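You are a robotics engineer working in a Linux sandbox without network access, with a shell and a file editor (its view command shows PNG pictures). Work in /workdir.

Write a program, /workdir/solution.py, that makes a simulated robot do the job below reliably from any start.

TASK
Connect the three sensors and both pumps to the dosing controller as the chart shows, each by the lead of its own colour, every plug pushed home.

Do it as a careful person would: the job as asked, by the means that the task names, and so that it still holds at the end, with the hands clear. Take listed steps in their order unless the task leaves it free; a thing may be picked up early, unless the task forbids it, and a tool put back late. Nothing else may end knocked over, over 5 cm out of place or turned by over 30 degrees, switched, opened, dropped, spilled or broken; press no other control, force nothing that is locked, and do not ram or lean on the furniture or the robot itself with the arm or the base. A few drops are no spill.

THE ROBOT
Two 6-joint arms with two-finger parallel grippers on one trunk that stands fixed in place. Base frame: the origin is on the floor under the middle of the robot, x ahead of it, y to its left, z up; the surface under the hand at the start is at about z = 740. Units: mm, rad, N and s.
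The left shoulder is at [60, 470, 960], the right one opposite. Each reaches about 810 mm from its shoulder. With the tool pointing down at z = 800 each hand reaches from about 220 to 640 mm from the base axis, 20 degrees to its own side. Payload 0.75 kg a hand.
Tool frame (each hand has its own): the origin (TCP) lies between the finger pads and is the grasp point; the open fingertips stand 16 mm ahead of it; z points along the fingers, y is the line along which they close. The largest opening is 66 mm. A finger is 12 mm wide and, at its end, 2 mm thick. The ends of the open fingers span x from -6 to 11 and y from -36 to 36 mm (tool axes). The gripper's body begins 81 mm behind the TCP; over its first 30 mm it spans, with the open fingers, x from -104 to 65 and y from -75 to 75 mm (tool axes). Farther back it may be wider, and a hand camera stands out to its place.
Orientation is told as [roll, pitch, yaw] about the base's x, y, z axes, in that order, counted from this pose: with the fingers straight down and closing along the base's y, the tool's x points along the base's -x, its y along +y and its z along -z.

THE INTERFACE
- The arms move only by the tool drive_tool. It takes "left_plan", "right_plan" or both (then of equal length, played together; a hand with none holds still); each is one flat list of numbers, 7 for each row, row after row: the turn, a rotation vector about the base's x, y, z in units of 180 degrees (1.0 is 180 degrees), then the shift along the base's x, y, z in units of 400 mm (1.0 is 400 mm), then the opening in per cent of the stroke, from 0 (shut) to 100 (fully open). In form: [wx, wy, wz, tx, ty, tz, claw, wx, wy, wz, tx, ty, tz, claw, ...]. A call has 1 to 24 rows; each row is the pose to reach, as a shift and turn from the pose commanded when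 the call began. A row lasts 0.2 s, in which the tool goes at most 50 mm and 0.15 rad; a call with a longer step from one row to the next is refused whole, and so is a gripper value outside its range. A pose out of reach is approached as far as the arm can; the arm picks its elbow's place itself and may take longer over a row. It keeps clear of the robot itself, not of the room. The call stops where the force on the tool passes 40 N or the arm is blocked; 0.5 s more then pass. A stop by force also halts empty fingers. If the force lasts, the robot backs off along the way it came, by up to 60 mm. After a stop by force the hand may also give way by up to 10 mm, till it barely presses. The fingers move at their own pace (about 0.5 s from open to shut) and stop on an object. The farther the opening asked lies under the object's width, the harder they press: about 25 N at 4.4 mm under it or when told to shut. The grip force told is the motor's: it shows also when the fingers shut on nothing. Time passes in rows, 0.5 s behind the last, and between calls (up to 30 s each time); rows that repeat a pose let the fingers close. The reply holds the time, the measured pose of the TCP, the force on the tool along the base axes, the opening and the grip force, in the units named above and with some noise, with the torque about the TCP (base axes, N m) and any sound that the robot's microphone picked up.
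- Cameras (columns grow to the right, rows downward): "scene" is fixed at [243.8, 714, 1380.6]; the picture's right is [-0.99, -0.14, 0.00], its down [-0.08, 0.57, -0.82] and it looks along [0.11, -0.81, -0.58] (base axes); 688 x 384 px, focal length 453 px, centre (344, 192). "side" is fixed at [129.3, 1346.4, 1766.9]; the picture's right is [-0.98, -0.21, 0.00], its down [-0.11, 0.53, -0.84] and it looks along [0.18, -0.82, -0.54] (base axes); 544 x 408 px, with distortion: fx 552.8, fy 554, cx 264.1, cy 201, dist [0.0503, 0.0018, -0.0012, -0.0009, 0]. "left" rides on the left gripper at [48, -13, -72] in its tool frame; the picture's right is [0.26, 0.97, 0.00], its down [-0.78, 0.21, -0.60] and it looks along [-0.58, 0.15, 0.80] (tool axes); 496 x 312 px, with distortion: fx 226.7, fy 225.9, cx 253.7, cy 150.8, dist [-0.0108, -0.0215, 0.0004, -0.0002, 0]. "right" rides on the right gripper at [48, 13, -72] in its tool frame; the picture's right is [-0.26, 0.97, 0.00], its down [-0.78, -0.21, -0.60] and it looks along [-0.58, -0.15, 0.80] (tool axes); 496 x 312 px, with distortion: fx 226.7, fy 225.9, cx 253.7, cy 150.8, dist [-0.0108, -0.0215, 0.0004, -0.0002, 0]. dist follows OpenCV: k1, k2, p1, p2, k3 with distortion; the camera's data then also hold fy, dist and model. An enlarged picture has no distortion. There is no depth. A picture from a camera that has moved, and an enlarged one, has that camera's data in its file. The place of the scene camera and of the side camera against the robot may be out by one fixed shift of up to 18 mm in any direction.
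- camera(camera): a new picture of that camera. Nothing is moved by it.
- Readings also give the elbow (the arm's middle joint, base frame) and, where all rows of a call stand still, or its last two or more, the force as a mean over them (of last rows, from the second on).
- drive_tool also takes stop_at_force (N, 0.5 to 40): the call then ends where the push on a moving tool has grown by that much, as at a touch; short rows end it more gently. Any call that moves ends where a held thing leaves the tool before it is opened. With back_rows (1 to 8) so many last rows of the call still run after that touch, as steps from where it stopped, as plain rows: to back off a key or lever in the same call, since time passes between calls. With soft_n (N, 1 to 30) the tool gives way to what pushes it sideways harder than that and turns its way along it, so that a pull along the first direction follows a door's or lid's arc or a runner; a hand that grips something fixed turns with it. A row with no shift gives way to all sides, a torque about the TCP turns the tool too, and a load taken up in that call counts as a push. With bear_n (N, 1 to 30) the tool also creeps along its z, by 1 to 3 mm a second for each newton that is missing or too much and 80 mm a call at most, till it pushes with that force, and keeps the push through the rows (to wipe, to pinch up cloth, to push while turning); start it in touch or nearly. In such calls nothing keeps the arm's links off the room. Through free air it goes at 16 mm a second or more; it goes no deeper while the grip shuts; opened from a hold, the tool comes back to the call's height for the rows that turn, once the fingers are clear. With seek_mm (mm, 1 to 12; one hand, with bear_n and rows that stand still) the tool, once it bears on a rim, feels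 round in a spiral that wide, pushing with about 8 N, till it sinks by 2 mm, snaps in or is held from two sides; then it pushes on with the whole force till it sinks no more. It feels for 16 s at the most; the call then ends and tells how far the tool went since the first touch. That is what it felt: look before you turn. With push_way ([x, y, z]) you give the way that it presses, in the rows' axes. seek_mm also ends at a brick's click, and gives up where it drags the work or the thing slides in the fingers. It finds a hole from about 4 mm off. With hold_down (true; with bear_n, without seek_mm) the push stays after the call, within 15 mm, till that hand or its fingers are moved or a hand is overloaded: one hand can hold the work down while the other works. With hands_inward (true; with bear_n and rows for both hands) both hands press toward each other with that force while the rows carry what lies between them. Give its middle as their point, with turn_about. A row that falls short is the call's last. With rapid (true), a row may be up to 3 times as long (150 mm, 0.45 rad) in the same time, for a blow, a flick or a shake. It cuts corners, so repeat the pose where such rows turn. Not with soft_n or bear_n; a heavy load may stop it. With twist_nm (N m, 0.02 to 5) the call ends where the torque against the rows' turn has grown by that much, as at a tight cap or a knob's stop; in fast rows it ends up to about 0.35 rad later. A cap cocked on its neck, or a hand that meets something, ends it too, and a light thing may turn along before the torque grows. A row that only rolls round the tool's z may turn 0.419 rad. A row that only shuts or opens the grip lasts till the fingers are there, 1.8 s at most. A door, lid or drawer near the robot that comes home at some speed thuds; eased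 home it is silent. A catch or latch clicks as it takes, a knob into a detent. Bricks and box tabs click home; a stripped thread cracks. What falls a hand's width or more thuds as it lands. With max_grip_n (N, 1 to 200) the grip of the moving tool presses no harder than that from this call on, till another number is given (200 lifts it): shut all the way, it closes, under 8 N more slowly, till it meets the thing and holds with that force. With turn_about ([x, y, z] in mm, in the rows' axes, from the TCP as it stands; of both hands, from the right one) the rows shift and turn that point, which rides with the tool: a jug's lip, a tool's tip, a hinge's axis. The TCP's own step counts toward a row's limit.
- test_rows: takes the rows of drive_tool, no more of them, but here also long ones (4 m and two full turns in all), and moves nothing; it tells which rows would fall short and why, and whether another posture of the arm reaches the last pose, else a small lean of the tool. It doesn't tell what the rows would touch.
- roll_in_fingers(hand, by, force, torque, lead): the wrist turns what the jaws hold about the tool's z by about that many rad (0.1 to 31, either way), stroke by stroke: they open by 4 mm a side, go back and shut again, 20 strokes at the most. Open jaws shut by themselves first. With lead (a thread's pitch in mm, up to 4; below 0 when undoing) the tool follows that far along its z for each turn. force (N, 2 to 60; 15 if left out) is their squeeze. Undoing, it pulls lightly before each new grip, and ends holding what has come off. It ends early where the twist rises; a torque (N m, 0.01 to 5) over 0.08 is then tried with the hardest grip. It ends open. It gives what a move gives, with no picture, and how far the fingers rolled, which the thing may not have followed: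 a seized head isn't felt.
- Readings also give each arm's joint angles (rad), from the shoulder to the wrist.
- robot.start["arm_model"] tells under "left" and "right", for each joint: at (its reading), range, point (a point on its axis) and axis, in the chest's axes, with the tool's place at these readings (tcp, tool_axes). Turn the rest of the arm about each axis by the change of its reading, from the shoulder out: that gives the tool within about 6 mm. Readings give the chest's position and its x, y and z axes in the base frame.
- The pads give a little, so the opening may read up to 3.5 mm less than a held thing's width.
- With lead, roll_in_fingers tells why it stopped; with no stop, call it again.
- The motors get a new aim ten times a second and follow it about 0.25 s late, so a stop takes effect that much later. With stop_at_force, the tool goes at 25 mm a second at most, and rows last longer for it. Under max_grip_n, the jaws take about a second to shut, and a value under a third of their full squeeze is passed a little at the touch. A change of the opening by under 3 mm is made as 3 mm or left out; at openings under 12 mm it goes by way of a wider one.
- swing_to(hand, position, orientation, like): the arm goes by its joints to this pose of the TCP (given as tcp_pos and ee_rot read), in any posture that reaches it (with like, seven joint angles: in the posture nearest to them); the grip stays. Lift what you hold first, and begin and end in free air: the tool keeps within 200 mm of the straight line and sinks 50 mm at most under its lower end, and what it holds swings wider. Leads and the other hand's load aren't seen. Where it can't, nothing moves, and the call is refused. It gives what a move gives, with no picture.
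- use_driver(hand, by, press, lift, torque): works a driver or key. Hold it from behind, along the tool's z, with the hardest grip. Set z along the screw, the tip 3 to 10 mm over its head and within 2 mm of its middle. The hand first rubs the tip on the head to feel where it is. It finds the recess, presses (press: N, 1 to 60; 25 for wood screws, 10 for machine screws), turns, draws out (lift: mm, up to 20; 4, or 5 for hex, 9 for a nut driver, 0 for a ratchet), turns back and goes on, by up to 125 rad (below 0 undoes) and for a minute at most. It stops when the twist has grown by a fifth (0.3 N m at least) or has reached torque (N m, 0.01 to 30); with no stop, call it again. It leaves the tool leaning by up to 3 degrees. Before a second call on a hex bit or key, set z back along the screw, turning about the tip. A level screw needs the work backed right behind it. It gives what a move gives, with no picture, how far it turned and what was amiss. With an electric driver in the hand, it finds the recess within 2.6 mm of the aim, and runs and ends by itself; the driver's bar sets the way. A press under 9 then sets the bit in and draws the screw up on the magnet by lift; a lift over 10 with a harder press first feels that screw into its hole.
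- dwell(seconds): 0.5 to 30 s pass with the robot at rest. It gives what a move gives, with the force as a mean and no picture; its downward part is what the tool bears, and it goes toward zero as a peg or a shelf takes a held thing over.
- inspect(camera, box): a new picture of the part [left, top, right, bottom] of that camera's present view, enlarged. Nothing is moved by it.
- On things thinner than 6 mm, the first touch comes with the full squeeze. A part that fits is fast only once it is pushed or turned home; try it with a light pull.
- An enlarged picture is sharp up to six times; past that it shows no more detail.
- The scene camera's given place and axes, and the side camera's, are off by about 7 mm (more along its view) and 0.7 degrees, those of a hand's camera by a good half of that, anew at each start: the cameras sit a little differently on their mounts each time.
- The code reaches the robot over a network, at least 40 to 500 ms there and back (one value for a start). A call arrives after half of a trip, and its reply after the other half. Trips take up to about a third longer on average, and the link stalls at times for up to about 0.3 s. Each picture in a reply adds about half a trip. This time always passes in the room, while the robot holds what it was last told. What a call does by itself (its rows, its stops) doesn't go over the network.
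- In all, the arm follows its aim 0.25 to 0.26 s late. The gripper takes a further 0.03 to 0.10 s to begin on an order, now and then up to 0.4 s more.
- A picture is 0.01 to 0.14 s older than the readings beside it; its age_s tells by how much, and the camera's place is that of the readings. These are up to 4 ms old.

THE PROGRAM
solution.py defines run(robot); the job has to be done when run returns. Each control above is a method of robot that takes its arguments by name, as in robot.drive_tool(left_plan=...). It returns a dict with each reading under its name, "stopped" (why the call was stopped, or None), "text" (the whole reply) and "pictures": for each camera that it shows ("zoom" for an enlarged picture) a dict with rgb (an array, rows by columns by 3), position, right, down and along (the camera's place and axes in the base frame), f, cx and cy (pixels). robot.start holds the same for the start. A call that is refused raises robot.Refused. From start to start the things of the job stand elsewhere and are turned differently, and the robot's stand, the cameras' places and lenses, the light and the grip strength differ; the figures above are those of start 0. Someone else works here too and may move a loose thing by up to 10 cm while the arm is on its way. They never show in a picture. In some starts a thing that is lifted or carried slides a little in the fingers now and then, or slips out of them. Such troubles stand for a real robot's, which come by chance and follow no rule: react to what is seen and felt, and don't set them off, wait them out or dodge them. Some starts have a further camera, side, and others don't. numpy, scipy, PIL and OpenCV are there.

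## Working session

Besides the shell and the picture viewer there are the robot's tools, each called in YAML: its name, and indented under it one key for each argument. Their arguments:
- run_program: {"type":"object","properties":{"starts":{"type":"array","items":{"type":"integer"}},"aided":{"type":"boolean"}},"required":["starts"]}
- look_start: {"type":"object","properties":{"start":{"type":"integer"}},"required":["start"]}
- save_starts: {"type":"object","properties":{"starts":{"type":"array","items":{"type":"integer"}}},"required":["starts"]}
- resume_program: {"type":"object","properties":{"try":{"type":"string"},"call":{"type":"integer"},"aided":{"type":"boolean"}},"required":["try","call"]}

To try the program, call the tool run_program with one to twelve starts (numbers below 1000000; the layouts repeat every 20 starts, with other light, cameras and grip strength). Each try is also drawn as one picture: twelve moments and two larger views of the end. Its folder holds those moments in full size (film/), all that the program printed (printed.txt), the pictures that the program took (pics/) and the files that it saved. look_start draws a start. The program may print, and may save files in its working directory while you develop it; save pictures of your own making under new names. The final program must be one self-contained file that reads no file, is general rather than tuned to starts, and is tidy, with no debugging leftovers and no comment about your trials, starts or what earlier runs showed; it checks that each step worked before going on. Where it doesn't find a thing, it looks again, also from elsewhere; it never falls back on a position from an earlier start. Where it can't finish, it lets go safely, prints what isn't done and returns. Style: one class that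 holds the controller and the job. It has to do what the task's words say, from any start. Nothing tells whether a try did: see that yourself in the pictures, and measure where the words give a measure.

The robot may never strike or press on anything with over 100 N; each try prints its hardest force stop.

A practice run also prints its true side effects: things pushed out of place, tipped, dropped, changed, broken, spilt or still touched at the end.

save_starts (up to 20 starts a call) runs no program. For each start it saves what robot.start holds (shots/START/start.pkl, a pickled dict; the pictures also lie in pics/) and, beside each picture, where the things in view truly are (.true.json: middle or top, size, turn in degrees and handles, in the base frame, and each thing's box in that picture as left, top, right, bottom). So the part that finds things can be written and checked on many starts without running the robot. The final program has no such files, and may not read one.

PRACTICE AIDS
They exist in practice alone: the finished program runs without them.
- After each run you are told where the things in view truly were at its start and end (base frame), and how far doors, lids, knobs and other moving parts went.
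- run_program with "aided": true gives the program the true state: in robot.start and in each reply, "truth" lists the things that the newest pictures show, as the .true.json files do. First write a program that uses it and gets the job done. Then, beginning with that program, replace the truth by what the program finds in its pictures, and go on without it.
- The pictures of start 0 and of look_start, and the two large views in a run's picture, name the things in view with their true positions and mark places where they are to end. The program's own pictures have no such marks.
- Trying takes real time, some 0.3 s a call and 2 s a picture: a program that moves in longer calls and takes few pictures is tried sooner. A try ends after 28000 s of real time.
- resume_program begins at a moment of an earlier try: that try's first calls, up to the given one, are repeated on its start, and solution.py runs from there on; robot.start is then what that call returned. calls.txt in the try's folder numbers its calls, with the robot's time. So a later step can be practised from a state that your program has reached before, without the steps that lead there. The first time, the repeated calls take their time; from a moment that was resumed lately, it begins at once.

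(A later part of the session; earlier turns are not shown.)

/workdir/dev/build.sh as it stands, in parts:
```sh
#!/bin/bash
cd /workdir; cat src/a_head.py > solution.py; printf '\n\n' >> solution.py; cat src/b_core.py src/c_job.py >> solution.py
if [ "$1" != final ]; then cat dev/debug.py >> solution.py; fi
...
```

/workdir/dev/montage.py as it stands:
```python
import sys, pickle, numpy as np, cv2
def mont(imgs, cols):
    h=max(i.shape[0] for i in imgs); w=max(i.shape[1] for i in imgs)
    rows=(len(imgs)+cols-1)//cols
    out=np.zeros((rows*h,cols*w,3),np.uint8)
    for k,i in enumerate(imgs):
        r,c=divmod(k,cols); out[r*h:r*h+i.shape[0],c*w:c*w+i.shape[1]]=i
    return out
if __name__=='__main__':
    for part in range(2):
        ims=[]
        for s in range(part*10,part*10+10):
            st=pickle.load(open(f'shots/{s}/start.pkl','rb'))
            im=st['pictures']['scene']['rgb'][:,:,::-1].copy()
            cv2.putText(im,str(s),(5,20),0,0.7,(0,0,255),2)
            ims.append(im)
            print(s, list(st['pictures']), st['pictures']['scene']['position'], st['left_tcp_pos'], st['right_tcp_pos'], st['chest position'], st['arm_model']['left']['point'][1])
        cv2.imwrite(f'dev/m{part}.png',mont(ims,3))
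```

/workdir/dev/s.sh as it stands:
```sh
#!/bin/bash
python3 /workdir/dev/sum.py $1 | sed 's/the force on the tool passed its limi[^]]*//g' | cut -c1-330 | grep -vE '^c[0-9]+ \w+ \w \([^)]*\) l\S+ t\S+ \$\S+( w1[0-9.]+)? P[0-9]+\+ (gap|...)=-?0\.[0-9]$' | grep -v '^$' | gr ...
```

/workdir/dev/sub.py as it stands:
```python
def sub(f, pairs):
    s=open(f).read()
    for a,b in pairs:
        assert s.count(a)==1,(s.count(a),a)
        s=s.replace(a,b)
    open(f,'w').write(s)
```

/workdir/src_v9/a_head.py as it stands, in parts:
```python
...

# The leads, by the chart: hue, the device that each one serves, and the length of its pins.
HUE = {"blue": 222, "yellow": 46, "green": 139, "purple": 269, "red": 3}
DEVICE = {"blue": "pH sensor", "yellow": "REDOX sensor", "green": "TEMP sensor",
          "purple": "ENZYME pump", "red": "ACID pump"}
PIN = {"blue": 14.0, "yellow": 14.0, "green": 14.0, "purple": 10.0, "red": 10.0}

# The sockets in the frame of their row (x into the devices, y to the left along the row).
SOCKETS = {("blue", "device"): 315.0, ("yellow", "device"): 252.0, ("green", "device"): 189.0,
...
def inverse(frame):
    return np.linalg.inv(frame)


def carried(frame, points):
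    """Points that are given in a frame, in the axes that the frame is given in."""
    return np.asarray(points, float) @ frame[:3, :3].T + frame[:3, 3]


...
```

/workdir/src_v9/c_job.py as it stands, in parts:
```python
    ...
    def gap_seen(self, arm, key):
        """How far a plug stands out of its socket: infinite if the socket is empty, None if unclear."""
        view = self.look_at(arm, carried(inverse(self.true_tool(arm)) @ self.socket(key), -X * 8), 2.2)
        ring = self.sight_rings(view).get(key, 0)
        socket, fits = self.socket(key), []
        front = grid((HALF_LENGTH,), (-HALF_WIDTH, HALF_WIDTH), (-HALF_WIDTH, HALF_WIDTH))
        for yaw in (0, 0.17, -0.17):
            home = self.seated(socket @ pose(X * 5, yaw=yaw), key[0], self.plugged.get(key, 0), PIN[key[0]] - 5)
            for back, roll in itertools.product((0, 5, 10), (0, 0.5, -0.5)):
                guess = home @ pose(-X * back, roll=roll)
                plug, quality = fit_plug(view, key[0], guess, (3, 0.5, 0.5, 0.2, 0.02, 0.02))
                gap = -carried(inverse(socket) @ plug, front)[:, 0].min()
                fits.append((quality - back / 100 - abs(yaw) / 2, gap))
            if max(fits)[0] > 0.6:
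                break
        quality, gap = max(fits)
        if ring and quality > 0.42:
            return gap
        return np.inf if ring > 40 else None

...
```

```bash
cd /workdir && ls runs/060_start8000 runs/060_start8000/film; ls runs/060_start8000/pics | tail -4; cat dev/pics.py; ls runs | wc -l; du -sh runs; df -h /workdir | tail -1
```

```text
runs/060_start8000:
calls.txt
film
film.png
pics
printed.txt
solution.py

runs/060_start8000/film:
00_0s.png
01_26s.png
02_64s.png
03_91s.png
04_117s.png
05_146s.png
06_203s.png
07_256s.png
08_317s.png
09_391s.png
10_536s.png
11_619s.png
433_zoom.json
433_zoom.png
435_zoom.json
435_zoom.png
import sys,glob,cv2,numpy as np
sys.path.insert(0,'dev')
from montage import mont
run,a,b=sys.argv[1],int(sys.argv[2]),int(sys.argv[3]); step=int(sys.argv[4]) if len(sys.argv)>4 else 1
fs=sorted(glob.glob(f'runs/{run}/pics/*zoom*.png'),key=lambda f:int(f.split('/')[-1].split('_')[0]))[a:b:step]
ims=[]
for k,f in enumerate(fs):
    im=cv2.resize(cv2.imread(f),(310,195),interpolation=cv2.INTER_AREA); cv2.putText(im,f'{a+k*step} '+f.split('/')[-1][:4],(3,14),0,0.5,(0,0,255)); ims.append(im)
cv2.imwrite('dev/m.png',mont(ims,5))
232
15G	runs
/dev/vda        252G   18G   64G  22% /
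```

View /workdir/runs/060_start8000/film.png

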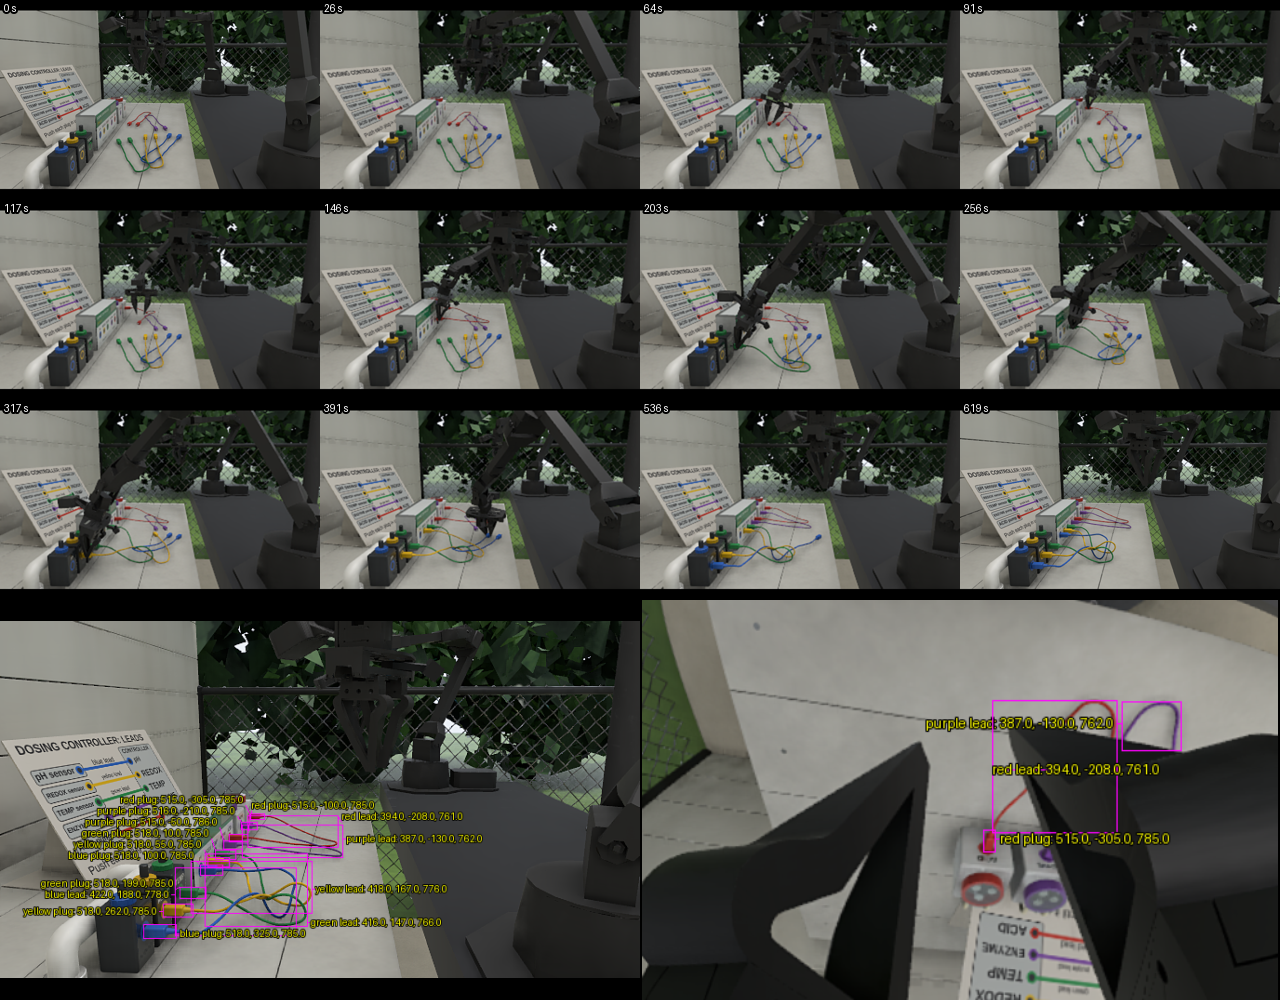

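```bash
cd /workdir && for r in runs/059_* runs/058_start7012; do echo -n "${r: -4} "; for k in puc pud rec red; do grep " HOME v[0-9]* $k " $r/dbg.txt | tail -1 | awk '{printf "%s=%s ",$3,$4}'; grep " HOME v[0-9]* $k " $r/dbg.txt | tail -1 | sed 's/.*ring [0-9A-Za-z]* //; s/  */ /g' | tr '\n' ' '; done; echo; done
```

```text
7000 puc=-1.0 [ 1.1 0.1 -0.2] [-1.8 0.4 0.1] pud=-0.3 [ 0.4 0.1 -0.1] [-5.2 0.1 -0.8] rec=-0.6 [ 0.7 -0.1 -0.2] [-4. 0.4 -0. ] red=-0.4 [ 0.4 0.2 -0.2] [-0.2 0.1 -0.1] 
7002 puc=-0.7 [ 0.7 0. -0.1] [-0.6 0.3 0. ] pud=-0.3 [ 0.3 0. -0.2] [-0.2 0.2 -0.3] rec=-0.5 [ 0.5 0.1 -0.2] [0.3 0.6 0.1] red=-0.3 [ 0.6 0.4 -0.4] [-3.9 0.3 -1.4] 
7005 puc=-0.1 [ 0.3 -0.3 0.2] [-0.7 0.5 1.3] pud=-0.4 [ 0.4 0.1 -0.3] [1.5 0.3 0.1] rec=-0.9 [ 0.8 0.2 -0.2] [-1.4 0.3 -0.9] red=-0.5 [ 0.6 -0. -0.3] [-2. 0.4 -0.1] 
7006 puc=-0.5 [ 0.6 0. -0.2] [-1.2 0.3 0.2] pud=-0.4 [ 0.4 -0.1 -0.1] [0.1 0.7 0.4] rec=-0.4 [ 0.5 -0.3 -0.1] [-2.4 0.6 0.6] red=-0.3 [ 0.4 -0. -0.1] [-4.9 0.1 -0.6] 
7007 puc=-0.5 [ 0.5 -0. -0. ] [-1.2 0.4 0.4] pud=-0.0 [ 0. 0.1 -0.1] [1. 0.2 0.2] rec=0.3 [-0.1 -0.5 0. ] [-0.2 0.8 1.7] red=-0.3 [ 0.4 -0. -0.1] [-3.1 0.2 -0.3] 
7011 puc=-0.2 [ 0.3 0. -0.2] [1. 0.3 0.2] pud=-0.2 [ 0.3 0. -0.2] [0.3 0.3 0. ] rec=-0.2 [ 0.3 0.3 -0.3] [ 0.7 0.3 -0.1] red=-0.4 [ 0.5 0.1 -0.4] [-6.1 0.7 -0.2] 
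7013 puc=-0.2 [ 0.2 0.4 -0.1] [ 1. -0.1 -0.6] pud=-0.2 [ 0.2 0. -0.1] [-2. 0.2 -0.6] rec=-0.3 [ 0.3 0.2 -0.2] [-0.8 0.3 0.1] red=-0.2 [ 0.2 0. -0.1] [-0. 0.4 -0.1] 
7014 puc=-0.4 [ 0.5 -0. -0.1] [1.2 0.3 0.2] pud=-0.4 [ 0.5 0.1 -0.2] [-0.4 0.2 -0.4] rec=-0.4 [ 0.5 0. -0.2] [-0.5 0.4 0.3] red=-0.4 [ 0.5 0.1 -0.2] [ 0.8 0.4 -0.3] 
7037 puc=-0.5 [ 0.5 0.3 -0.2] [ 1.6 0.2 -0.5] pud=-0.4 [ 0.4 0.1 -0.1] [-0.2 0.5 0.2] rec=-0.0 [ 0.2 -0.4 0. ] [-0.5 0.7 1.5] red=-0.6 [ 0.7 0.2 -0.3] [-0.4 0.5 -0.3] 
7039 puc=-0.1 [0.1 0.4 0.3] [ 1.5 0.4 -1. ] pud=-0.4 [ 0.4 0.1 -0. ] [-0.6 0.2 -0.2] rec=-0.7 [ 0.6 0. -0.1] [-0.6 0.2 -0.2] red=-0.6 [ 0.6 0.1 -0.3] [-0.2 0.5 0.1] 
7057 puc=-0.1 [ 0.1 0.3 -0.2] [ 1.3 -0.1 -0.2] pud=-0.4 [ 0.5 0.1 -0.3] [-0.9 0.5 0. ] rec=0.1 [ 0.2 -0.5 -0.1] [-0.2 0.9 1.7] red=-0.6 [ 0.7 0.4 -0.4] [ 2.1 0.6 -0.7] 
7059 puc=-0.0 [ 0.1 0.3 -0.1] [-0.9 -0. -0.9] pud=-0.3 [ 0.4 0.1 -0.2] [-0. 0.3 -0.2] rec=-0.0 [ 0.2 -0.4 0.1] [-1.8 0.5 1.1] red=-0.5 [ 0.7 0.2 -0.3] [-3.9 0.5 -1.2] 
7012 puc=-0.3 [0.4 0.5 0. ] [ 1.8 0.7 -0.7] pud=-0.4 [ 0.5 0.1 -0.3] [-0.7 0.4 -0. ] rec=-0.4 [ 0.4 0.1 -0.1] [-4. 0.4 -0.2] red=-0.4 [ 0.4 0.2 -0.2] [-0.3 0.4 0.1] 
```

```bash
cd /workdir && python3 - <<'EOF'
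import glob,re,numpy as np,collections
fin=collections.defaultdict(list); ax=collections.defaultdict(list); worst=[]
for f in sorted(glob.glob('runs/0[4-5]*/dbg.txt')):
    last={}
    for l in open(f):
        m=re.match(r' HOME v\d+ (\w+) (\S+) q\S+ ring \S+ \[([^\]]*)\]',l)
        if m and m[2] not in('None','inf'): last[m[1]]=(float(m[2]),float(m[3].split()[0]))
    if len(last)<10: continue
    for k,(g,x) in last.items():
        t='pump' if k[:2] in('pu','re') else 'jack'+k[2]
        fin[t].append(g); ax[t].append(-x)
        if (t=='pump' and g>0.25) or g>0.65: worst.append((f[5:-8],k,g,-x))
for t in fin:
    print(t,len(fin[t]),np.percentile(fin[t],[1,10,50,90,97,99,100]).round(2),np.percentile(ax[t],[1,10,50,90,97,99,100]).round(2))
print(len(worst)); print(worst)
EOF
```

```text
pump 316 [-1.  -0.6 -0.4 -0.   0.3  0.5  1. ] [-1.1  -0.7  -0.4  -0.1   0.26  0.49  0.9 ]
jackd 237 [-0.2  -0.1   0.    0.2   0.39  0.56  1.  ] [-0.3 -0.2  0.   0.3  0.4  0.5  0.7]
jackc 237 [-0.7  -0.5  -0.2   0.1   0.4   0.56  0.6 ] [-0.76 -0.5  -0.2   0.1   0.29  0.4   0.8 ]
12
[('040_start131', 'rec', 0.3, 0.3), ('040_start133', 'red', 0.5, 0.5), ('043_start127', 'puc', 0.5, 0.6), ('044_start141', 'rec', 0.3, 0.3), ('054_start6019', 'pud', 1.0, 0.9), ('054_start6039', 'rec', 0.5, 0.4), ('054_start6039', 'puc', 0.4, -0.1), ('056_start6001', 'rec', 0.6, 0.4), ('056_start6139', 'puc', 0.7, 0.6), ('056_start6179', 'puc', 0.5, 0.4), ('058_start7019', 'bld', 1.0, 0.6), ('059_start7007', 'rec', 0.3, 0.1)]
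```

```bash
cd /workdir && python3 - <<'EOF'
exec(open('dev/sub.py').read())
sub('src/a_head.py',[('''# The leads, by the chart: hue, the device that each one serves, and the length of its pins.
''','''# The leads, by the chart: hue, the device that each one serves, the length of its pins, and how
# far the body of its plug sinks past the socket's ring when it is home.
'''),
('''PIN = {"blue": 14.0, "yellow": 14.0, "green": 14.0, "purple": 10.0, "red": 10.0}
''','''PIN = {"blue": 14.0, "yellow": 14.0, "green": 14.0, "purple": 10.0, "red": 10.0}
SUNK = {"blue": 0.0, "yellow": 0.0, "green": 0.0, "purple": 0.35, "red": 0.35}
''')])
sub('src/c_job.py',[('gap = -carried(inverse(socket) @ plug, front)[:, 0].min()','gap = SUNK[key[0]] - carried(inverse(socket) @ plug, front)[:, 0].min()')])
EOF
awk 'length>112' src/*.py; dev/build.sh dev
```

```text
(no output)
```

run_program:
  starts: [8010,8011,8012,8013,8014,8015,8016,8017,8018,8019,8021,8039]

```text
start 8010: the program ran to its end; ended at 596 s after 394 calls; force stops 2, the hardest at 40 N; side effects: none; picture: runs/061_start8010/film.png
truly, at the start (base frame, mm): blue lead middle [303.0, 260.0, 743.0]; blue plug middle [246.0, 132.0, 747.0], turned 100.0 degrees; blue plug middle [279.0, 123.0, 747.0], turned -104.0 degrees; yellow lead middle [318.0, 164.0, 744.0]; yellow plug middle [321.0, 22.0, 747.0], turned 134.0 degrees; yellow plug middle [361.0, 36.0, 747.0], turned -50.0 degrees; green lead middle [490.0, 244.0, 743.0]; green plug middle [434.0, 124.0, 747.0], turned -123.0 degrees; green plug middle [468.0, 104.0, 747.0], turned 84.0 degrees; purple lead middle [270.0, -246.0, 743.0]; purple plug middle [325.0, -120.0, 747.0], turned -61.0 degrees; purple plug middle [359.0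, -141.0, 747.0], turned -55.0 degrees; red lead middle [500.0, -148.0, 743.0]; red plug middle [450.0, -33.0, 747.0], turned 177.0 degrees; red plug middle [483.0, -9.0, 747.0], turned 103.0 degrees
truly, at the end (base frame, mm): blue lead middle [409.0, 210.0, 762.0]; blue plug middle [518.0, 100.0, 785.0], turned -82.0 degrees; blue plug middle [518.0, 325.0, 785.0], turned -89.0 degrees; yellow lead middle [450.0, 185.0, 764.0]; yellow plug middle [518.0, 55.0, 785.0], turned 90.0 degrees; yellow plug middle [518.0, 262.0, 785.0], turned 82.0 degrees; green lead middle [460.0, 173.0, 762.0]; green plug middle [518.0, 10.0, 785.0], turned 90.0 degrees; green plug middle [518.0, 199.0, 785.0], turned -114.0 degrees; purple lead middle [387.0, -131.0, 762.0]; purple plug middle [516.0, -50.0, 785.0], turned 91.0 degrees; purple plug middle [516.0, -210.0, 785.0], turned -85.0 degrees; red lead middle [469.0, -221.0, 759.0]; red plug middle [516.0, -100.0, 785.0], turned 88.0 degrees; red plug middle [516.0, -305.0, 785.0], turned 36.0 degrees
all ten plugs are home

start 8011: the program ran to its end; ended at 527 s after 390 calls; force stops 2, the hardest at 40 N; side effects: none; picture: runs/061_start8011/film.png
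truly, at the start (base frame, mm): blue lead middle [277.0, 37.0, 743.0]; blue plug middle [247.0, -99.0, 747.0], turned -121.0 degrees; blue plug middle [287.0, -102.0, 747.0], turned -92.0 degrees; yellow lead middle [400.0, 38.0, 744.0]; yellow plug middle [337.0, -83.0, 747.0], turned 82.0 degrees; yellow plug middle [375.0, -96.0, 747.0], turned 44.0 degrees; green lead middle [377.0, 130.0, 743.0]; green plug middle [366.0, -9.0, 747.0], turned 95.0 degrees; green plug middle [406.0, -7.0, 747.0], turned -85.0 degrees; purple lead middle [290.0, -321.0, 743.0]; purple plug middle [249.0, -190.0, 747.0], turned -23.0 degrees; purple plug middle [288.0, -183.0, 747.0], turned -15.0 degrees; red lead middle [429.0, -363.0, 743.0]; red plug middle [400.0, -234.0, 747.0], turned 114.0 degrees; red plug middle [439.0, -224.0, 747.0], turned 92.0 degrees
truly, at the end (base frame, mm): blue lead middle [346.0, 110.0, 759.0]; blue plug middle [468.0, 0.0, 785.0], turned 88.0 degrees; blue plug middle [468.0, 225.0, 785.0], turned -70.0 degrees; yellow lead middle [396.0, 75.0, 766.0]; yellow plug middle [467.0, -45.0, 785.0], turned 90.0 degrees; yellow plug middle [468.0, 162.0, 785.0], turned 42.0 degrees; green lead middle [354.0, 32.0, 766.0]; green plug middle [468.0, -90.0, 785.0], turned 90.0 degrees; green plug middle [468.0, 99.0, 785.0], turned -146.0 degrees; purple lead middle [337.0, -231.0, 762.0]; purple plug middle [466.0, -150.0, 785.0], turned -80.0 degrees; purple plug middle [466.0, -310.0, 785.0], turned -92.0 degrees; red lead middle [420.0, -300.0, 758.0]; red plug middle [465.0, -200.0, 786.0], turned -172.0 degrees; red plug middle [466.0, -405.0, 785.0], turned -89.0 degrees
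all ten plugs are home

start 8012: the program ran to its end; ended at 560 s after 384 calls; force stops 1, the hardest at 40 N; side effects: none; picture: runs/061_start8012/film.png
truly, at the start (base frame, mm): blue lead middle [311.0, 144.0, 743.0]; blue plug middle [266.0, 12.0, 747.0], turned -126.0 degrees; blue plug middle [305.0, 4.0, 747.0], turned -118.0 degrees; yellow lead middle [336.0, 255.0, 744.0]; yellow plug middle [349.0, 118.0, 747.0], turned -78.0 degrees; yellow plug middle [387.0, 125.0, 747.0], turned 7.0 degrees; green lead middle [388.0, 155.0, 744.0]; green plug middle [419.0, 20.0, 747.0], turned 33.0 degrees; green plug middle [457.0, 33.0, 747.0], turned 18.0 degrees; purple lead middle [315.0, -227.0, 743.0]; purple plug middle [318.0, -91.0, 747.0], turned 82.0 degrees; purple plug middle [357.0, -96.0, 747.0], turned -102.0 degrees; red lead middle [360.0, -190.0, 743.0]; red plug middle [413.0, -64.0, 747.0], turned 9.0 degrees; red plug middle [447.0, -84.0, 747.0], turned -2.0 degrees
truly, at the end (base frame, mm): blue lead middle [407.0, 203.0, 772.0]; blue plug middle [518.0, 100.0, 785.0], turned -12.0 degrees; blue plug middle [518.0, 325.0, 785.0], turned -33.0 degrees; yellow lead middle [423.0, 194.0, 770.0]; yellow plug middle [518.0, 55.0, 785.0], turned 89.0 degrees; yellow plug middle [518.0, 262.0, 785.0], turned 99.0 degrees; green lead middle [405.0, 144.0, 759.0]; green plug middle [518.0, 10.0, 785.0], turned 90.0 degrees; green plug middle [518.0, 199.0, 785.0], turned -131.0 degrees; purple lead middle [387.0, -134.0, 762.0]; purple plug middle [516.0, -50.0, 785.0], turned 90.0 degrees; purple plug middle [516.0, -210.0, 785.0], turned -170.0 degrees; red lead middle [391.0, -201.0, 762.0]; red plug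 middle [516.0, -100.0, 785.0], turned -52.0 degrees; red plug middle [516.0, -305.0, 785.0], turned 13.0 degrees
all ten plugs are home

start 8013: the program ran to its end; ended at 609 s after 418 calls; force stops 0; side effects: none; picture: runs/061_start8013/film.png
truly, at the start (base frame, mm): blue lead middle [217.0, 21.0, 744.0]; blue plug middle [185.0, -118.0, 747.0], turned 48.0 degrees; blue plug middle [225.0, -114.0, 747.0], turned -49.0 degrees; yellow lead middle [249.0, 47.0, 743.0]; yellow plug middle [302.0, -79.0, 747.0], turned -56.0 degrees; yellow plug middle [338.0, -63.0, 747.0], turned 90.0 degrees; green lead middle [442.0, 146.0, 743.0]; green plug middle [390.0, 23.0, 747.0], turned -128.0 degrees; green plug middle [426.0, 5.0, 747.0], turned 83.0 degrees; purple lead middle [355.0, -374.0, 744.0]; purple plug middle [292.0, -253.0, 747.0], turned -69.0 degrees; purple plug middle [328.0, -238.0, 747.0], turned 154.0 degrees; red lead middle [363.0, -259.0, 744.0]; red plug middle [398.0, -125.0, 747.0], turned -4.0 degrees; red plug middle [435.0, -142.0, 747.0], turned -108.0 degrees
truly, at the end (base frame, mm): blue lead middle [380.0, 89.0, 758.0]; blue plug middle [468.0, 0.0, 785.0], turned -93.0 degrees; blue plug middle [468.0, 225.0, 785.0], turned 93.0 degrees; yellow lead middle [402.0, 98.0, 773.0]; yellow plug middle [468.0, -45.0, 785.0], turned -92.0 degrees; yellow plug middle [468.0, 162.0, 785.0], turned 151.0 degrees; green lead middle [343.0, 21.0, 762.0]; green plug middle [467.0, -90.0, 785.0], turned 90.0 degrees; green plug middle [468.0, 99.0, 785.0], turned -91.0 degrees; purple lead middle [338.0, -237.0, 760.0]; purple plug middle [466.0, -150.0, 785.0], turned 132.0 degrees; purple plug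 middle [466.0, -310.0, 785.0], turned -95.0 degrees; red lead middle [343.0, -311.0, 758.0]; red plug middle [466.0, -200.0, 784.0], turned -17.0 degrees; red plug middle [466.0, -405.0, 784.0], turned -82.0 degrees
all ten plugs are home

start 8014: the program ran to its end; ended at 634 s after 396 calls; force stops 0; side effects: none; picture: runs/061_start8014/film.png
truly, at the start (base frame, mm): blue lead middle [287.0, 157.0, 744.0]; blue plug middle [206.0, 39.0, 747.0], turned -39.0 degrees; blue plug middle [243.0, 27.0, 747.0], turned -118.0 degrees; yellow lead middle [293.0, 141.0, 744.0]; yellow plug middle [290.0, 2.0, 747.0], turned 86.0 degrees; yellow plug middle [330.0, 7.0, 747.0], turned -63.0 degrees; green lead middle [389.0, 97.0, 743.0]; green plug middle [381.0, -42.0, 747.0], turned -97.0 degrees; green plug middle [421.0, -39.0, 747.0], turned -79.0 degrees; purple lead middle [359.0, -263.0, 743.0]; purple plug middle [265.0, -164.0, 747.0], turned 146.0 degrees; purple plug middle [297.0, -140.0, 747.0], turned 75.0 degrees; red lead middle [323.0, -308.0, 744.0]; red plug middle [349.0, -175.0, 747.0], turned -109.0 degrees; red plug middle [387.0, -185.0, 747.0], turned -113.0 degrees
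truly, at the end (base frame, mm): blue lead middle [390.0, 169.0, 764.0]; blue plug middle [468.0, 50.0, 785.0], turned 90.0 degrees; blue plug middle [468.0, 275.0, 785.0], turned -89.0 degrees; yellow lead middle [388.0, 128.0, 771.0]; yellow plug middle [468.0, 5.0, 785.0], turned 90.0 degrees; yellow plug middle [468.0, 212.0, 785.0], turned -84.0 degrees; green lead middle [395.0, 95.0, 773.0]; green plug middle [468.0, -40.0, 785.0], turned 90.0 degrees; green plug middle [468.0, 149.0, 785.0], turned -92.0 degrees; purple lead middle [338.0, -180.0, 763.0]; purple plug middle [466.0, -100.0, 785.0], turned -162.0 degrees; purple plug middle [466.0, -260.0, 785.0], turned -164.0 degrees; red lead middle [342.0, -258.0, 761.0]; red plug middle [466.0, -150.0, 785.0], turned -138.0 degrees; red plug middle [466.0, -355.0, 785.0], turned -92.0 degrees
all ten plugs are home

start 8015: the program ran to its end; ended at 749 s after 523 calls; force stops 0; side effects: none; picture: runs/061_start8015/film.png
truly, at the start (base frame, mm): blue lead middle [342.0, 59.0, 746.0]; blue plug middle [252.0, -43.0, 747.0], turned -131.0 degrees; blue plug middle [284.0, -66.0, 747.0], turned 62.0 degrees; yellow lead middle [298.0, 180.0, 743.0]; yellow plug middle [301.0, 41.0, 747.0], turned -166.0 degrees; yellow plug middle [341.0, 48.0, 747.0], turned -51.0 degrees; green lead middle [498.0, 176.0, 743.0]; green plug middle [447.0, 57.0, 747.0], turned -108.0 degrees; green plug middle [480.0, 35.0, 747.0], turned 88.0 degrees; purple lead middle [354.0, -258.0, 743.0]; purple plug middle [330.0, -123.0, 747.0], turned -31.0 degrees; purple plug middle [370.0, -122.0, 747.0], turned -22.0 degrees; red lead middle [415.0, -168.0, 743.0]; red plug middle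 [384.0, -32.0, 747.0], turned 94.0 degrees; red plug middle [424.0, -35.0, 747.0], turned 71.0 degrees; lead chart middle [748.0, -75.0, 873.0], turned -82.0 degrees
truly, at the end (base frame, mm): blue lead middle [481.0, 199.0, 770.0]; blue plug middle [518.0, 100.0, 785.0], turned -93.0 degrees; blue plug middle [518.0, 325.0, 785.0], turned 84.0 degrees; yellow lead middle [405.0, 200.0, 760.0]; yellow plug middle [518.0, 56.0, 785.0], turned 90.0 degrees; yellow plug middle [518.0, 262.0, 785.0], turned 124.0 degrees; green lead middle [391.0, 103.0, 762.0]; green plug middle [518.0, 10.0, 785.0], turned 90.0 degrees; green plug middle [518.0, 199.0, 785.0], turned -176.0 degrees; purple lead middle [387.0, -132.0, 762.0]; purple plug middle [516.0, -50.0, 785.0], turned 91.0 degrees; purple plug middle [516.0, -210.0, 785.0], turned -107.0 degrees; red lead middle [452.0, -230.0, 766.0]; red plug middle [516.0, -100.0, 785.0], turned 84.0 degrees; red plug middle [516.0, -305.0, 785.0], turned -91.0 degrees
connect: the plug has slipped out
all ten plugs are home

start 8016: the program ran to its end; ended at 554 s after 402 calls; force stops 0; side effects: none; picture: runs/061_start8016/film.png
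truly, at the start (base frame, mm): blue lead middle [294.0, 245.0, 743.0]; blue plug middle [204.0, 138.0, 747.0], turned -148.0 degrees; blue plug middle [238.0, 117.0, 747.0], turned -119.0 degrees; yellow lead middle [369.0, 136.0, 743.0]; yellow plug middle [356.0, -2.0, 747.0], turned 101.0 degrees; yellow plug middle [396.0, 1.0, 747.0], turned 92.0 degrees; green lead middle [411.0, 275.0, 743.0]; green plug middle [383.0, 144.0, 747.0], turned 82.0 degrees; green plug middle [422.0, 133.0, 747.0], turned 93.0 degrees; purple lead middle [235.0, -115.0, 743.0]; purple plug middle [256.0, 21.0, 747.0], turned -50.0 degrees; purple plug middle [294.0, 9.0, 747.0], turned -41.0 degrees; red lead middle [367.0, -286.0, 743.0]; red plug middle [407.0, -155.0, 747.0], turned -118.0 degrees; red plug middle [443.0, -172.0, 747.0], turned -125.0 degrees
truly, at the end (base frame, mm): blue lead middle [348.0, 210.0, 764.0]; blue plug middle [468.0, 100.0, 785.0], turned -101.0 degrees; blue plug middle [468.0, 325.0, 785.0], turned -88.0 degrees; yellow lead middle [344.0, 159.0, 759.0]; yellow plug middle [468.0, 55.0, 785.0], turned -170.0 degrees; yellow plug middle [468.0, 262.0, 785.0], turned -128.0 degrees; green lead middle [344.0, 125.0, 759.0]; green plug middle [468.0, 10.0, 785.0], turned 88.0 degrees; green plug middle [468.0, 199.0, 785.0], turned -159.0 degrees; purple lead middle [337.0, -131.0, 763.0]; purple plug middle [466.0, -50.0, 785.0], turned 99.0 degrees; purple plug middle [465.0, -210.0, 786.0], turned -168.0 degrees; red lead middle [342.0, -207.0, 761.0]; red plug middle [466.0, -100.0, 785.0], turned -156.0 degrees; red plug middle [466.0, -305.0, 785.0], turned 120.0 degrees
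all ten plugs are home

start 8017: the program ran to its end; ended at 675 s after 498 calls; force stops 1, the hardest at 52 N; side effects: none; picture: runs/061_start8017/film.png
truly, at the start (base frame, mm): blue lead middle [236.0, 158.0, 743.0]; blue plug middle [204.0, 23.0, 747.0], turned -122.0 degrees; blue plug middle [244.0, 19.0, 747.0], turned -93.0 degrees; yellow lead middle [401.0, 144.0, 744.0]; yellow plug middle [295.0, 49.0, 747.0], turned 99.0 degrees; yellow plug middle [329.0, 29.0, 747.0], turned -166.0 degrees; green lead middle [423.0, 183.0, 744.0]; green plug middle [400.0, 44.0, 747.0], turned -87.0 degrees; green plug middle [442.0, 45.0, 747.0], turned 123.0 degrees; purple lead middle [359.0, -301.0, 743.0]; purple plug middle [296.0, -179.0, 747.0], turned -14.0 degrees; purple plug middle [334.0, -166.0, 747.0], turned -5.0 degrees; red lead middle [460.0, -173.0, 780.0]; red plug middle [393.0, -74.0, 747.0], turned 17.0 degrees; red plug middle [426.0, -52.0, 747.0], turned 63.0 degrees
truly, at the end (base frame, mm): blue lead middle [344.0, 214.0, 761.0]; blue plug middle [468.0, 100.0, 785.0], turned -53.0 degrees; blue plug middle [468.0, 325.0, 785.0], turned -90.0 degrees; yellow lead middle [388.0, 177.0, 763.0]; yellow plug middle [468.0, 55.0, 785.0], turned -100.0 degrees; yellow plug middle [468.0, 262.0, 785.0], turned 100.0 degrees; green lead middle [401.0, 151.0, 766.0]; green plug middle [468.0, 10.0, 785.0], turned 92.0 degrees; green plug middle [468.0, 199.0, 785.0], turned 90.0 degrees; purple lead middle [370.0, -190.0, 766.0]; purple plug middle [466.0, -50.0, 785.0], turned 92.0 degrees; purple plug middle [465.0, -210.0, 785.0], turned -163.0 degrees; red lead middle [391.0, -249.0, 764.0]; red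 plug middle [466.0, -100.0, 785.0], turned 135.0 degrees; red plug middle [466.0, -305.0, 785.0], turned 113.0 degrees
connect: the fingers hold 3.0 mm, not a plug
connect: something is in the way of the fingers
all ten plugs are home

start 8018: the program ran to its end; ended at 621 s after 406 calls; force stops 1, the hardest at 40 N; side effects: none; picture: runs/061_start8018/film.png
truly, at the start (base frame, mm): blue lead middle [372.0, 263.0, 744.0]; blue plug middle [294.0, 147.0, 747.0], turned -151.0 degrees; blue plug middle [330.0, 130.0, 747.0], turned -112.0 degrees; yellow lead middle [312.0, 146.0, 745.0]; yellow plug middle [303.0, 7.0, 747.0], turned 103.0 degrees; yellow plug middle [343.0, 12.0, 747.0], turned 86.0 degrees; green lead middle [407.0, 140.0, 743.0]; green plug middle [413.0, 0.0, 747.0], turned -5.0 degrees; green plug middle [452.0, 9.0, 747.0], turned -91.0 degrees; purple lead middle [279.0, -309.0, 743.0]; purple plug middle [317.0, -177.0, 747.0], turned -57.0 degrees; purple plug middle [353.0, -194.0, 747.0], turned -48.0 degrees; red lead middle [508.0, -331.0, 743.0]; red plug middle [467.0, -212.0, 747.0], turned 160.0 degrees; red plug middle [502.0, -191.0, 747.0], turned 97.0 degrees
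truly, at the end (base frame, mm): blue lead middle [394.0, 157.0, 766.0]; blue plug middle [518.0, 50.0, 785.0], turned 90.0 degrees; blue plug middle [518.0, 275.0, 785.0], turned -91.0 degrees; yellow lead middle [406.0, 147.0, 767.0]; yellow plug middle [518.0, 5.0, 785.0], turned 90.0 degrees; yellow plug middle [518.0, 212.0, 785.0], turned 90.0 degrees; green lead middle [426.0, 90.0, 787.0]; green plug middle [518.0, -40.0, 785.0], turned 90.0 degrees; green plug middle [518.0, 149.0, 785.0], turned 174.0 degrees; purple lead middle [387.0, -188.0, 762.0]; purple plug middle [516.0, -100.0, 785.0], turned 94.0 degrees; purple plug middle [516.0, -260.0, 785.0], turned -162.0 degrees; red lead middle [394.0, -236.0, 764.0]; red plug middle [516.0, -150.0, 785.0], turned -65.0 degrees; red plug middle [515.0, -355.0, 786.0], turned -123.0 degrees
connect: something is in the way of the fingers
all ten plugs are home

start 8019: the program ran to its end; ended at 721 s after 417 calls; force stops 0; side effects: none; picture: runs/061_start8019/film.png
truly, at the start (base frame, mm): blue lead middle [303.0, 308.0, 743.0]; blue plug middle [282.0, 170.0, 747.0], turned -117.0 degrees; blue plug middle [322.0, 170.0, 747.0], turned -88.0 degrees; yellow lead middle [405.0, 217.0, 743.0]; yellow plug middle [355.0, 96.0, 747.0], turned -82.0 degrees; yellow plug middle [389.0, 76.0, 747.0], turned 74.0 degrees; green lead middle [458.0, 312.0, 743.0]; green plug middle [438.0, 174.0, 747.0], turned -102.0 degrees; green plug middle [478.0, 174.0, 747.0], turned -83.0 degrees; purple lead middle [416.0, -8.0, 743.0]; purple plug middle [459.0, 96.0, 747.0], turned 25.0 degrees; purple plug middle [499.0, 98.0, 747.0], turned 17.0 degrees; red lead middle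 [497.0, -107.0, 743.0]; red plug middle [460.0, 25.0, 747.0], turned 168.0 degrees; red plug middle [500.0, 31.0, 747.0], turned -134.0 degrees
truly, at the end (base frame, mm): blue lead middle [394.0, 264.0, 762.0]; blue plug middle [518.0, 150.0, 785.0], turned -57.0 degrees; blue plug middle [518.0, 375.0, 785.0], turned -89.0 degrees; yellow lead middle [400.0, 208.0, 766.0]; yellow plug middle [518.0, 105.0, 785.0], turned -67.0 degrees; yellow plug middle [518.0, 312.0, 785.0], turned -66.0 degrees; green lead middle [390.0, 159.0, 760.0]; green plug middle [518.0, 60.0, 785.0], turned 89.0 degrees; green plug middle [518.0, 249.0, 785.0], turned -137.0 degrees; purple lead middle [419.0, -91.0, 761.0]; purple plug middle [515.0, 0.0, 785.0], turned -93.0 degrees; purple plug middle [516.0, -160.0, 785.0], turned 178.0 degrees; red lead middle [469.0, -172.0, 765.0]; red plug middle [516.0, -50.0, 786.0], turned 101.0 degrees; red plug middle [516.0, -255.0, 785.0], turned -140.0 degrees
all ten plugs are home

start 8021: the program ran to its end; ended at 601 s after 415 calls; force stops 2, the hardest at 40 N; side effects: none; picture: runs/061_start8021/film.png
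truly, at the start (base frame, mm): blue lead middle [354.0, 343.0, 743.0]; blue plug middle [305.0, 212.0, 747.0], turned -129.0 degrees; blue plug middle [344.0, 204.0, 747.0], turned -100.0 degrees; yellow lead middle [459.0, 349.0, 743.0]; yellow plug middle [392.0, 227.0, 747.0], turned -96.0 degrees; yellow plug middle [429.0, 213.0, 747.0], turned -82.0 degrees; green lead middle [561.0, 267.0, 779.0]; green plug middle [499.0, 163.0, 747.0], turned 172.0 degrees; green plug middle [532.0, 140.0, 747.0], turned 122.0 degrees; purple lead middle [350.0, -136.0, 744.0]; purple plug middle [368.0, -1.0, 747.0], turned 17.0 degrees; purple plug middle [407.0, -10.0, 747.0], turned -120.0 degrees; red lead middle [396.0, -31.0, 743.0]; red plug middle [420.0, 105.0, 747.0], turned 69.0 degrees; red plug middle [457.0, 90.0, 747.0], turned -105.0 degrees
truly, at the end (base frame, mm): blue lead middle [444.0, 314.0, 762.0]; blue plug middle [568.0, 200.0, 785.0], turned -2.0 degrees; blue plug middle [568.0, 425.0, 785.0], turned -165.0 degrees; yellow lead middle [442.0, 263.0, 759.0]; yellow plug middle [568.0, 155.0, 785.0], turned -98.0 degrees; yellow plug middle [568.0, 362.0, 785.0], turned -28.0 degrees; green lead middle [454.0, 241.0, 762.0]; green plug middle [568.0, 110.0, 785.0], turned 90.0 degrees; green plug middle [568.0, 299.0, 785.0], turned -109.0 degrees; purple lead middle [441.0, -52.0, 760.0]; purple plug middle [565.0, 51.0, 785.0], turned -95.0 degrees; purple plug middle [566.0, -110.0, 785.0], turned 92.0 degrees; red lead middle [476.0, -112.0, 767.0]; red plug middle [566.0, 0.0, 785.0], turned -89.0 degrees; red plug middle [566.0, -205.0, 785.0], turned 43.0 degrees
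all ten plugs are home

start 8039: the program ran to its end; ended at 757 s after 524 calls; force stops 2, the hardest at 40 N; side effects: none; picture: runs/061_start8039/film.png
truly, at the start (base frame, mm): blue lead middle [304.0, 308.0, 743.0]; blue plug middle [282.0, 170.0, 747.0], turned -117.0 degrees; blue plug middle [322.0, 169.0, 747.0], turned -88.0 degrees; yellow lead middle [405.0, 217.0, 743.0]; yellow plug middle [355.0, 96.0, 747.0], turned -82.0 degrees; yellow plug middle [389.0, 76.0, 747.0], turned 74.0 degrees; green lead middle [458.0, 312.0, 743.0]; green plug middle [438.0, 173.0, 747.0], turned -102.0 degrees; green plug middle [478.0, 174.0, 747.0], turned -83.0 degrees; purple lead middle [416.0, -8.0, 743.0]; purple plug middle [459.0, 96.0, 747.0], turned 25.0 degrees; purple plug middle [499.0, 98.0, 747.0], turned 17.0 degrees; red lead middle [497.0, -107.0, 743.0]; red plug middle [460.0, 25.0, 747.0], turned 168.0 degrees; red plug middle [500.0, 30.0, 747.0], turned -134.0 degrees
truly, at the end (base frame, mm): blue lead middle [458.0, 186.0, 782.0]; blue plug middle [518.0, 150.0, 785.0], turned 109.0 degrees; blue plug middle [518.0, 374.0, 785.0], turned -89.0 degrees; yellow lead middle [400.0, 194.0, 765.0]; yellow plug middle [518.0, 105.0, 785.0], turned -149.0 degrees; yellow plug middle [518.0, 312.0, 785.0], turned -172.0 degrees; green lead middle [391.0, 171.0, 762.0]; green plug middle [517.0, 61.0, 785.0], turned 89.0 degrees; green plug middle [518.0, 249.0, 785.0], turned -91.0 degrees; purple lead middle [435.0, -129.0, 761.0]; purple plug middle [516.0, -160.0, 785.0], turned -95.0 degrees; purple plug middle [516.0, 0.0, 785.0], turned -86.0 degrees; red lead middle [431.0, -167.0, 763.0]; red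 plug middle [516.0, -50.0, 785.0], turned 90.0 degrees; red plug middle [516.0, -255.0, 785.0], turned 37.0 degrees
connect: the fingers hold 0.0 mm, not a plug
tug: the cord can't be gripped
next plug: stopped in row 4 (left hand): the force on the tool passed its limit at 40 N (the readings are from after the stop); the commanded pose is now the measured one
tug: the cord can't be gripped
connect: something is in the way of the fingers
all ten plugs are home
```

```bash
cd /workdir && dev/s.sh 061 | cut -c1-300
```

```text
===== 061_start8010
c63 rec r (451,-43 h115 c0.0) l-16 t22 $2.9 [!40N] P7+ gap=-0.4
c130 grc l (429,133 h-114 c0.0) l8 t22 $2.6 [!40N] P9+ gap=-0.4
CHECK c371 t561.1 bld=-0.0 yed=-0.2 grd=-0.0 blc=-0.2 yec=-0.3 grc=-0.4 puc=None puc=-0.1 rec=-0.2 pud=-0.2 red=0.2
END plugged 10 setbacks {} calls 395 t 596.3 wall 778 cpu 42
===== 061_start8011
c201 grc l (362,-3 h-83 c0.4) l0 t27 $5.5 [!40N] [!40N] P9+ gap=0.0
END plugged 10 setbacks {} calls 391 t 527.3 wall 663 cpu 45
===== 061_start8012
c64 rec r (411,-61 h60 c0.0) l0 t22 $1.0 [!40N] P7+ gap=-0.1
END plugged 10 setbacks {} calls 385 t 559.8 wall 716 cpu 39
===== 061_start8013
c350 blc N (181,-114 h-106 c0.0) None [TUG c350 bl(181,-114,746 h-106 q0.93 c0.0*)] [tug left [222.9  -1.  756.4] to [342.9  -1.  756.4] length 120]
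END plugged 10 setbacks {'blue': 0.5} calls 419 t 608.5 wall 766 cpu 52
===== 061_start8014
END plugged 10 setbacks {} calls 397 t 634.2 wall 770 cpu 42
===== 061_start8015
c103 grd l (484,37 h-123 c0.0) l32 t17 $10.0 w15.6 P10- [SHED c137] [! c166 t241.2 ['stopped in row 1 (left hand): the held thing left the tool; the commanded pose is now the m] [XX c166 t241.2 press: the plug has slipped out] gap=7.9 [AGAIN c170 grd 7.9] w17.9 P19+ gap=0.4
c401 blc l (346,187 h-147 c1.4) l0 t22 $0.9 [CAUGHT v89] [TUG c411 bl(344,186,746 h-146 q0.99 c1.0)] [tug left [406.2 216.5 755. ] to [376.2 336.5 755. ] length 72]
CHECK c467 t679.0 bld=0.1 yed=1.7 [AGAIN c471 yed 1.7] yed=0.5 grd=-0.0 blc=-0.3 yec=0.3 grc=-0.1 puc=0.3 rec=0.1 pud=-0.0 red=0.0
END plugged 10 setbacks {'green': 1} calls 524 t 749.0 wall 903 cpu 58
===== 061_start8016
END plugged 10 setbacks {} calls 403 t 554.2 wall 674 cpu 42
===== 061_start8017
c138 grd l (448,44 h-103 c0.0) l24 t-12 $17.4 w14.8 [LAY c149 grd]
c365 grd l (400,206 h2 c1.6C) l0 t22 $0.1 [! c372 t512.0 ['stopped in row 1 (left hand): ] [XX c373 t513.2 pick: the fingers hold 3.0 mm, not a plug]
c377 grd l (422,218 h-5 c1.7C) l8 t32 $1.1 [XX c384 t528.4 pick: something is in the way of the fingers]
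c388 grd l (413,214 h-10 c1.7C) l0 t17 $2.4 [TUG c388 gr(413,214,748 h-10 q0.78 c1.7C*)] [tug left [373.1 219.1 755. ] to [313.1 249.1 755. ] length 40]
CHECK c440 t610.0 bld=0.2 yed=0.4 grd=-0.1 blc=-0.1 yec=0.4 grc=0.2 puc=0.2 rec=0.7 [AGAIN c457 rec 0.7] rec=-0.0 pud=0.1 red=-0.1
END plugged 10 setbacks {'green': 2.5} calls 499 t 675.3 wall 885 cpu 61
===== 061_start8018
c130 grc l (416,3 h-81 c0.0) l0 t27 $3.8 [!40N] P8+ gap=-0.2
c194 bld l (332,130 h-105 c0.4) l0 t22 $0.8 [XX c202 t309.5 pick: something is in the way of the fingers]
END plugged 10 setbacks {'blue': 1} calls 407 t 620.4 wall 834 cpu 49
===== 061_start8019
c224 pud N (502,98 h94 c0.0) None [TUG c224 pu(502,98,747 h94 q1.00 c0.0*)] [tug left [441.5  36.4 756.4] to [321.5  66.4 756.4] length 104]
c348 pud r (415,95 h50 c0.1C) l0 t32 $2.7 [TUG c350 pu(414,95,747 h52 q0.70 c0.1C*)] [tug left [385.3  68.  755. ] to [325.3   8.  755. ] length 40]
END plugged 10 setbacks {'purple': 0.5} calls 418 t 720.4 wall 814 cpu 47
===== 061_start8021
c31 grc l (501,167 h-124 c0.0) l16 t22 $4.3 [!40N] P9+ gap=-0.3
c137 rec l (424,109 h73 c0.0) l-8 t27 $4.9 P6+ gap=0.9 gap=1.0 [AGAIN c168 rec 1.0] gap=0.0
c342 puc r (375,-0 h95 c0.0) l0 t22 $10.0 [LAY c353 puc]
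c361 puc l (341,52 h79 c0.0) l-8 t22 $4.1 [!40N] P7+ gap=0.8 gap=0.5
CHECK c392 t567.1 bld=0.1 yed=-0.1 grd=0.0 blc=-0.2 yec=-0.2 grc=-0.2 puc=0.4 rec=0.1 pud=None pud=0.3 red=0.1
END plugged 10 setbacks {} calls 416 t 600.9 wall 776 cpu 44
===== 061_start8039
c33 red r (497,31 h96 c0.0) l-32 t17 $9.0 [XX c42 t60.3 pick: the fingers hold 0.0 mm, not a plug]
c112 pud l (499,96 h90 c0.0) l-32 t22 $21.4 [LAY c123 pud]
c164 pud r (456,95 h79 c0.0) l-16 t32 $5.3 P8+ gap=None
c261 red N (519,31 h82 c0.0) None [TUG c261 re(519,31,749 h82 q0.81 c0.0*)] [XX c270 t394.9 tug: the cord can't be gripped]
c307 grc l (437,175 h-90 c0.1) l0 t27 $0.5 [!40N] P11+ gap=0.2 [!40N] [XX c345 t509.4 move: stopped in row 4 (left hand): ]
c380 red N (520,32 h82 c0.2) None [TUG c380 re(520,32,747 h82 q0.59 c0.2*)] [XX c388 t572.2 tug: the cord can't be gripped]
c390 red N (519,32 h80 c0.0) None [TUG c390 re(519,32,748 h80 q0.61 c0.0*)] [tug right [ 467.  -193.1  757.4] to [ 407.  -223.1  757.4] length 232]
c410 red l (495,-24 h71 c0.0) l-32 t2 $24.0 [XX c420 t621.7 pick: something is in the way of the fingers]
CHECK c454 t669.9 red=-0.0 pud=-0.2 rec=-0.4 puc=1.9 [AGAIN c462 puc 1.9] puc=0.9 grc=0.4 yec=-0.0 blc=0.7 [AGAIN c483 blc 0.7] blc=-0.3 grd=-0.1 yed=-0.0 bld=0.4
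END plugged 10 setbacks {'red': 5.5} calls 525 t 757.1 wall 953 cpu 68
```

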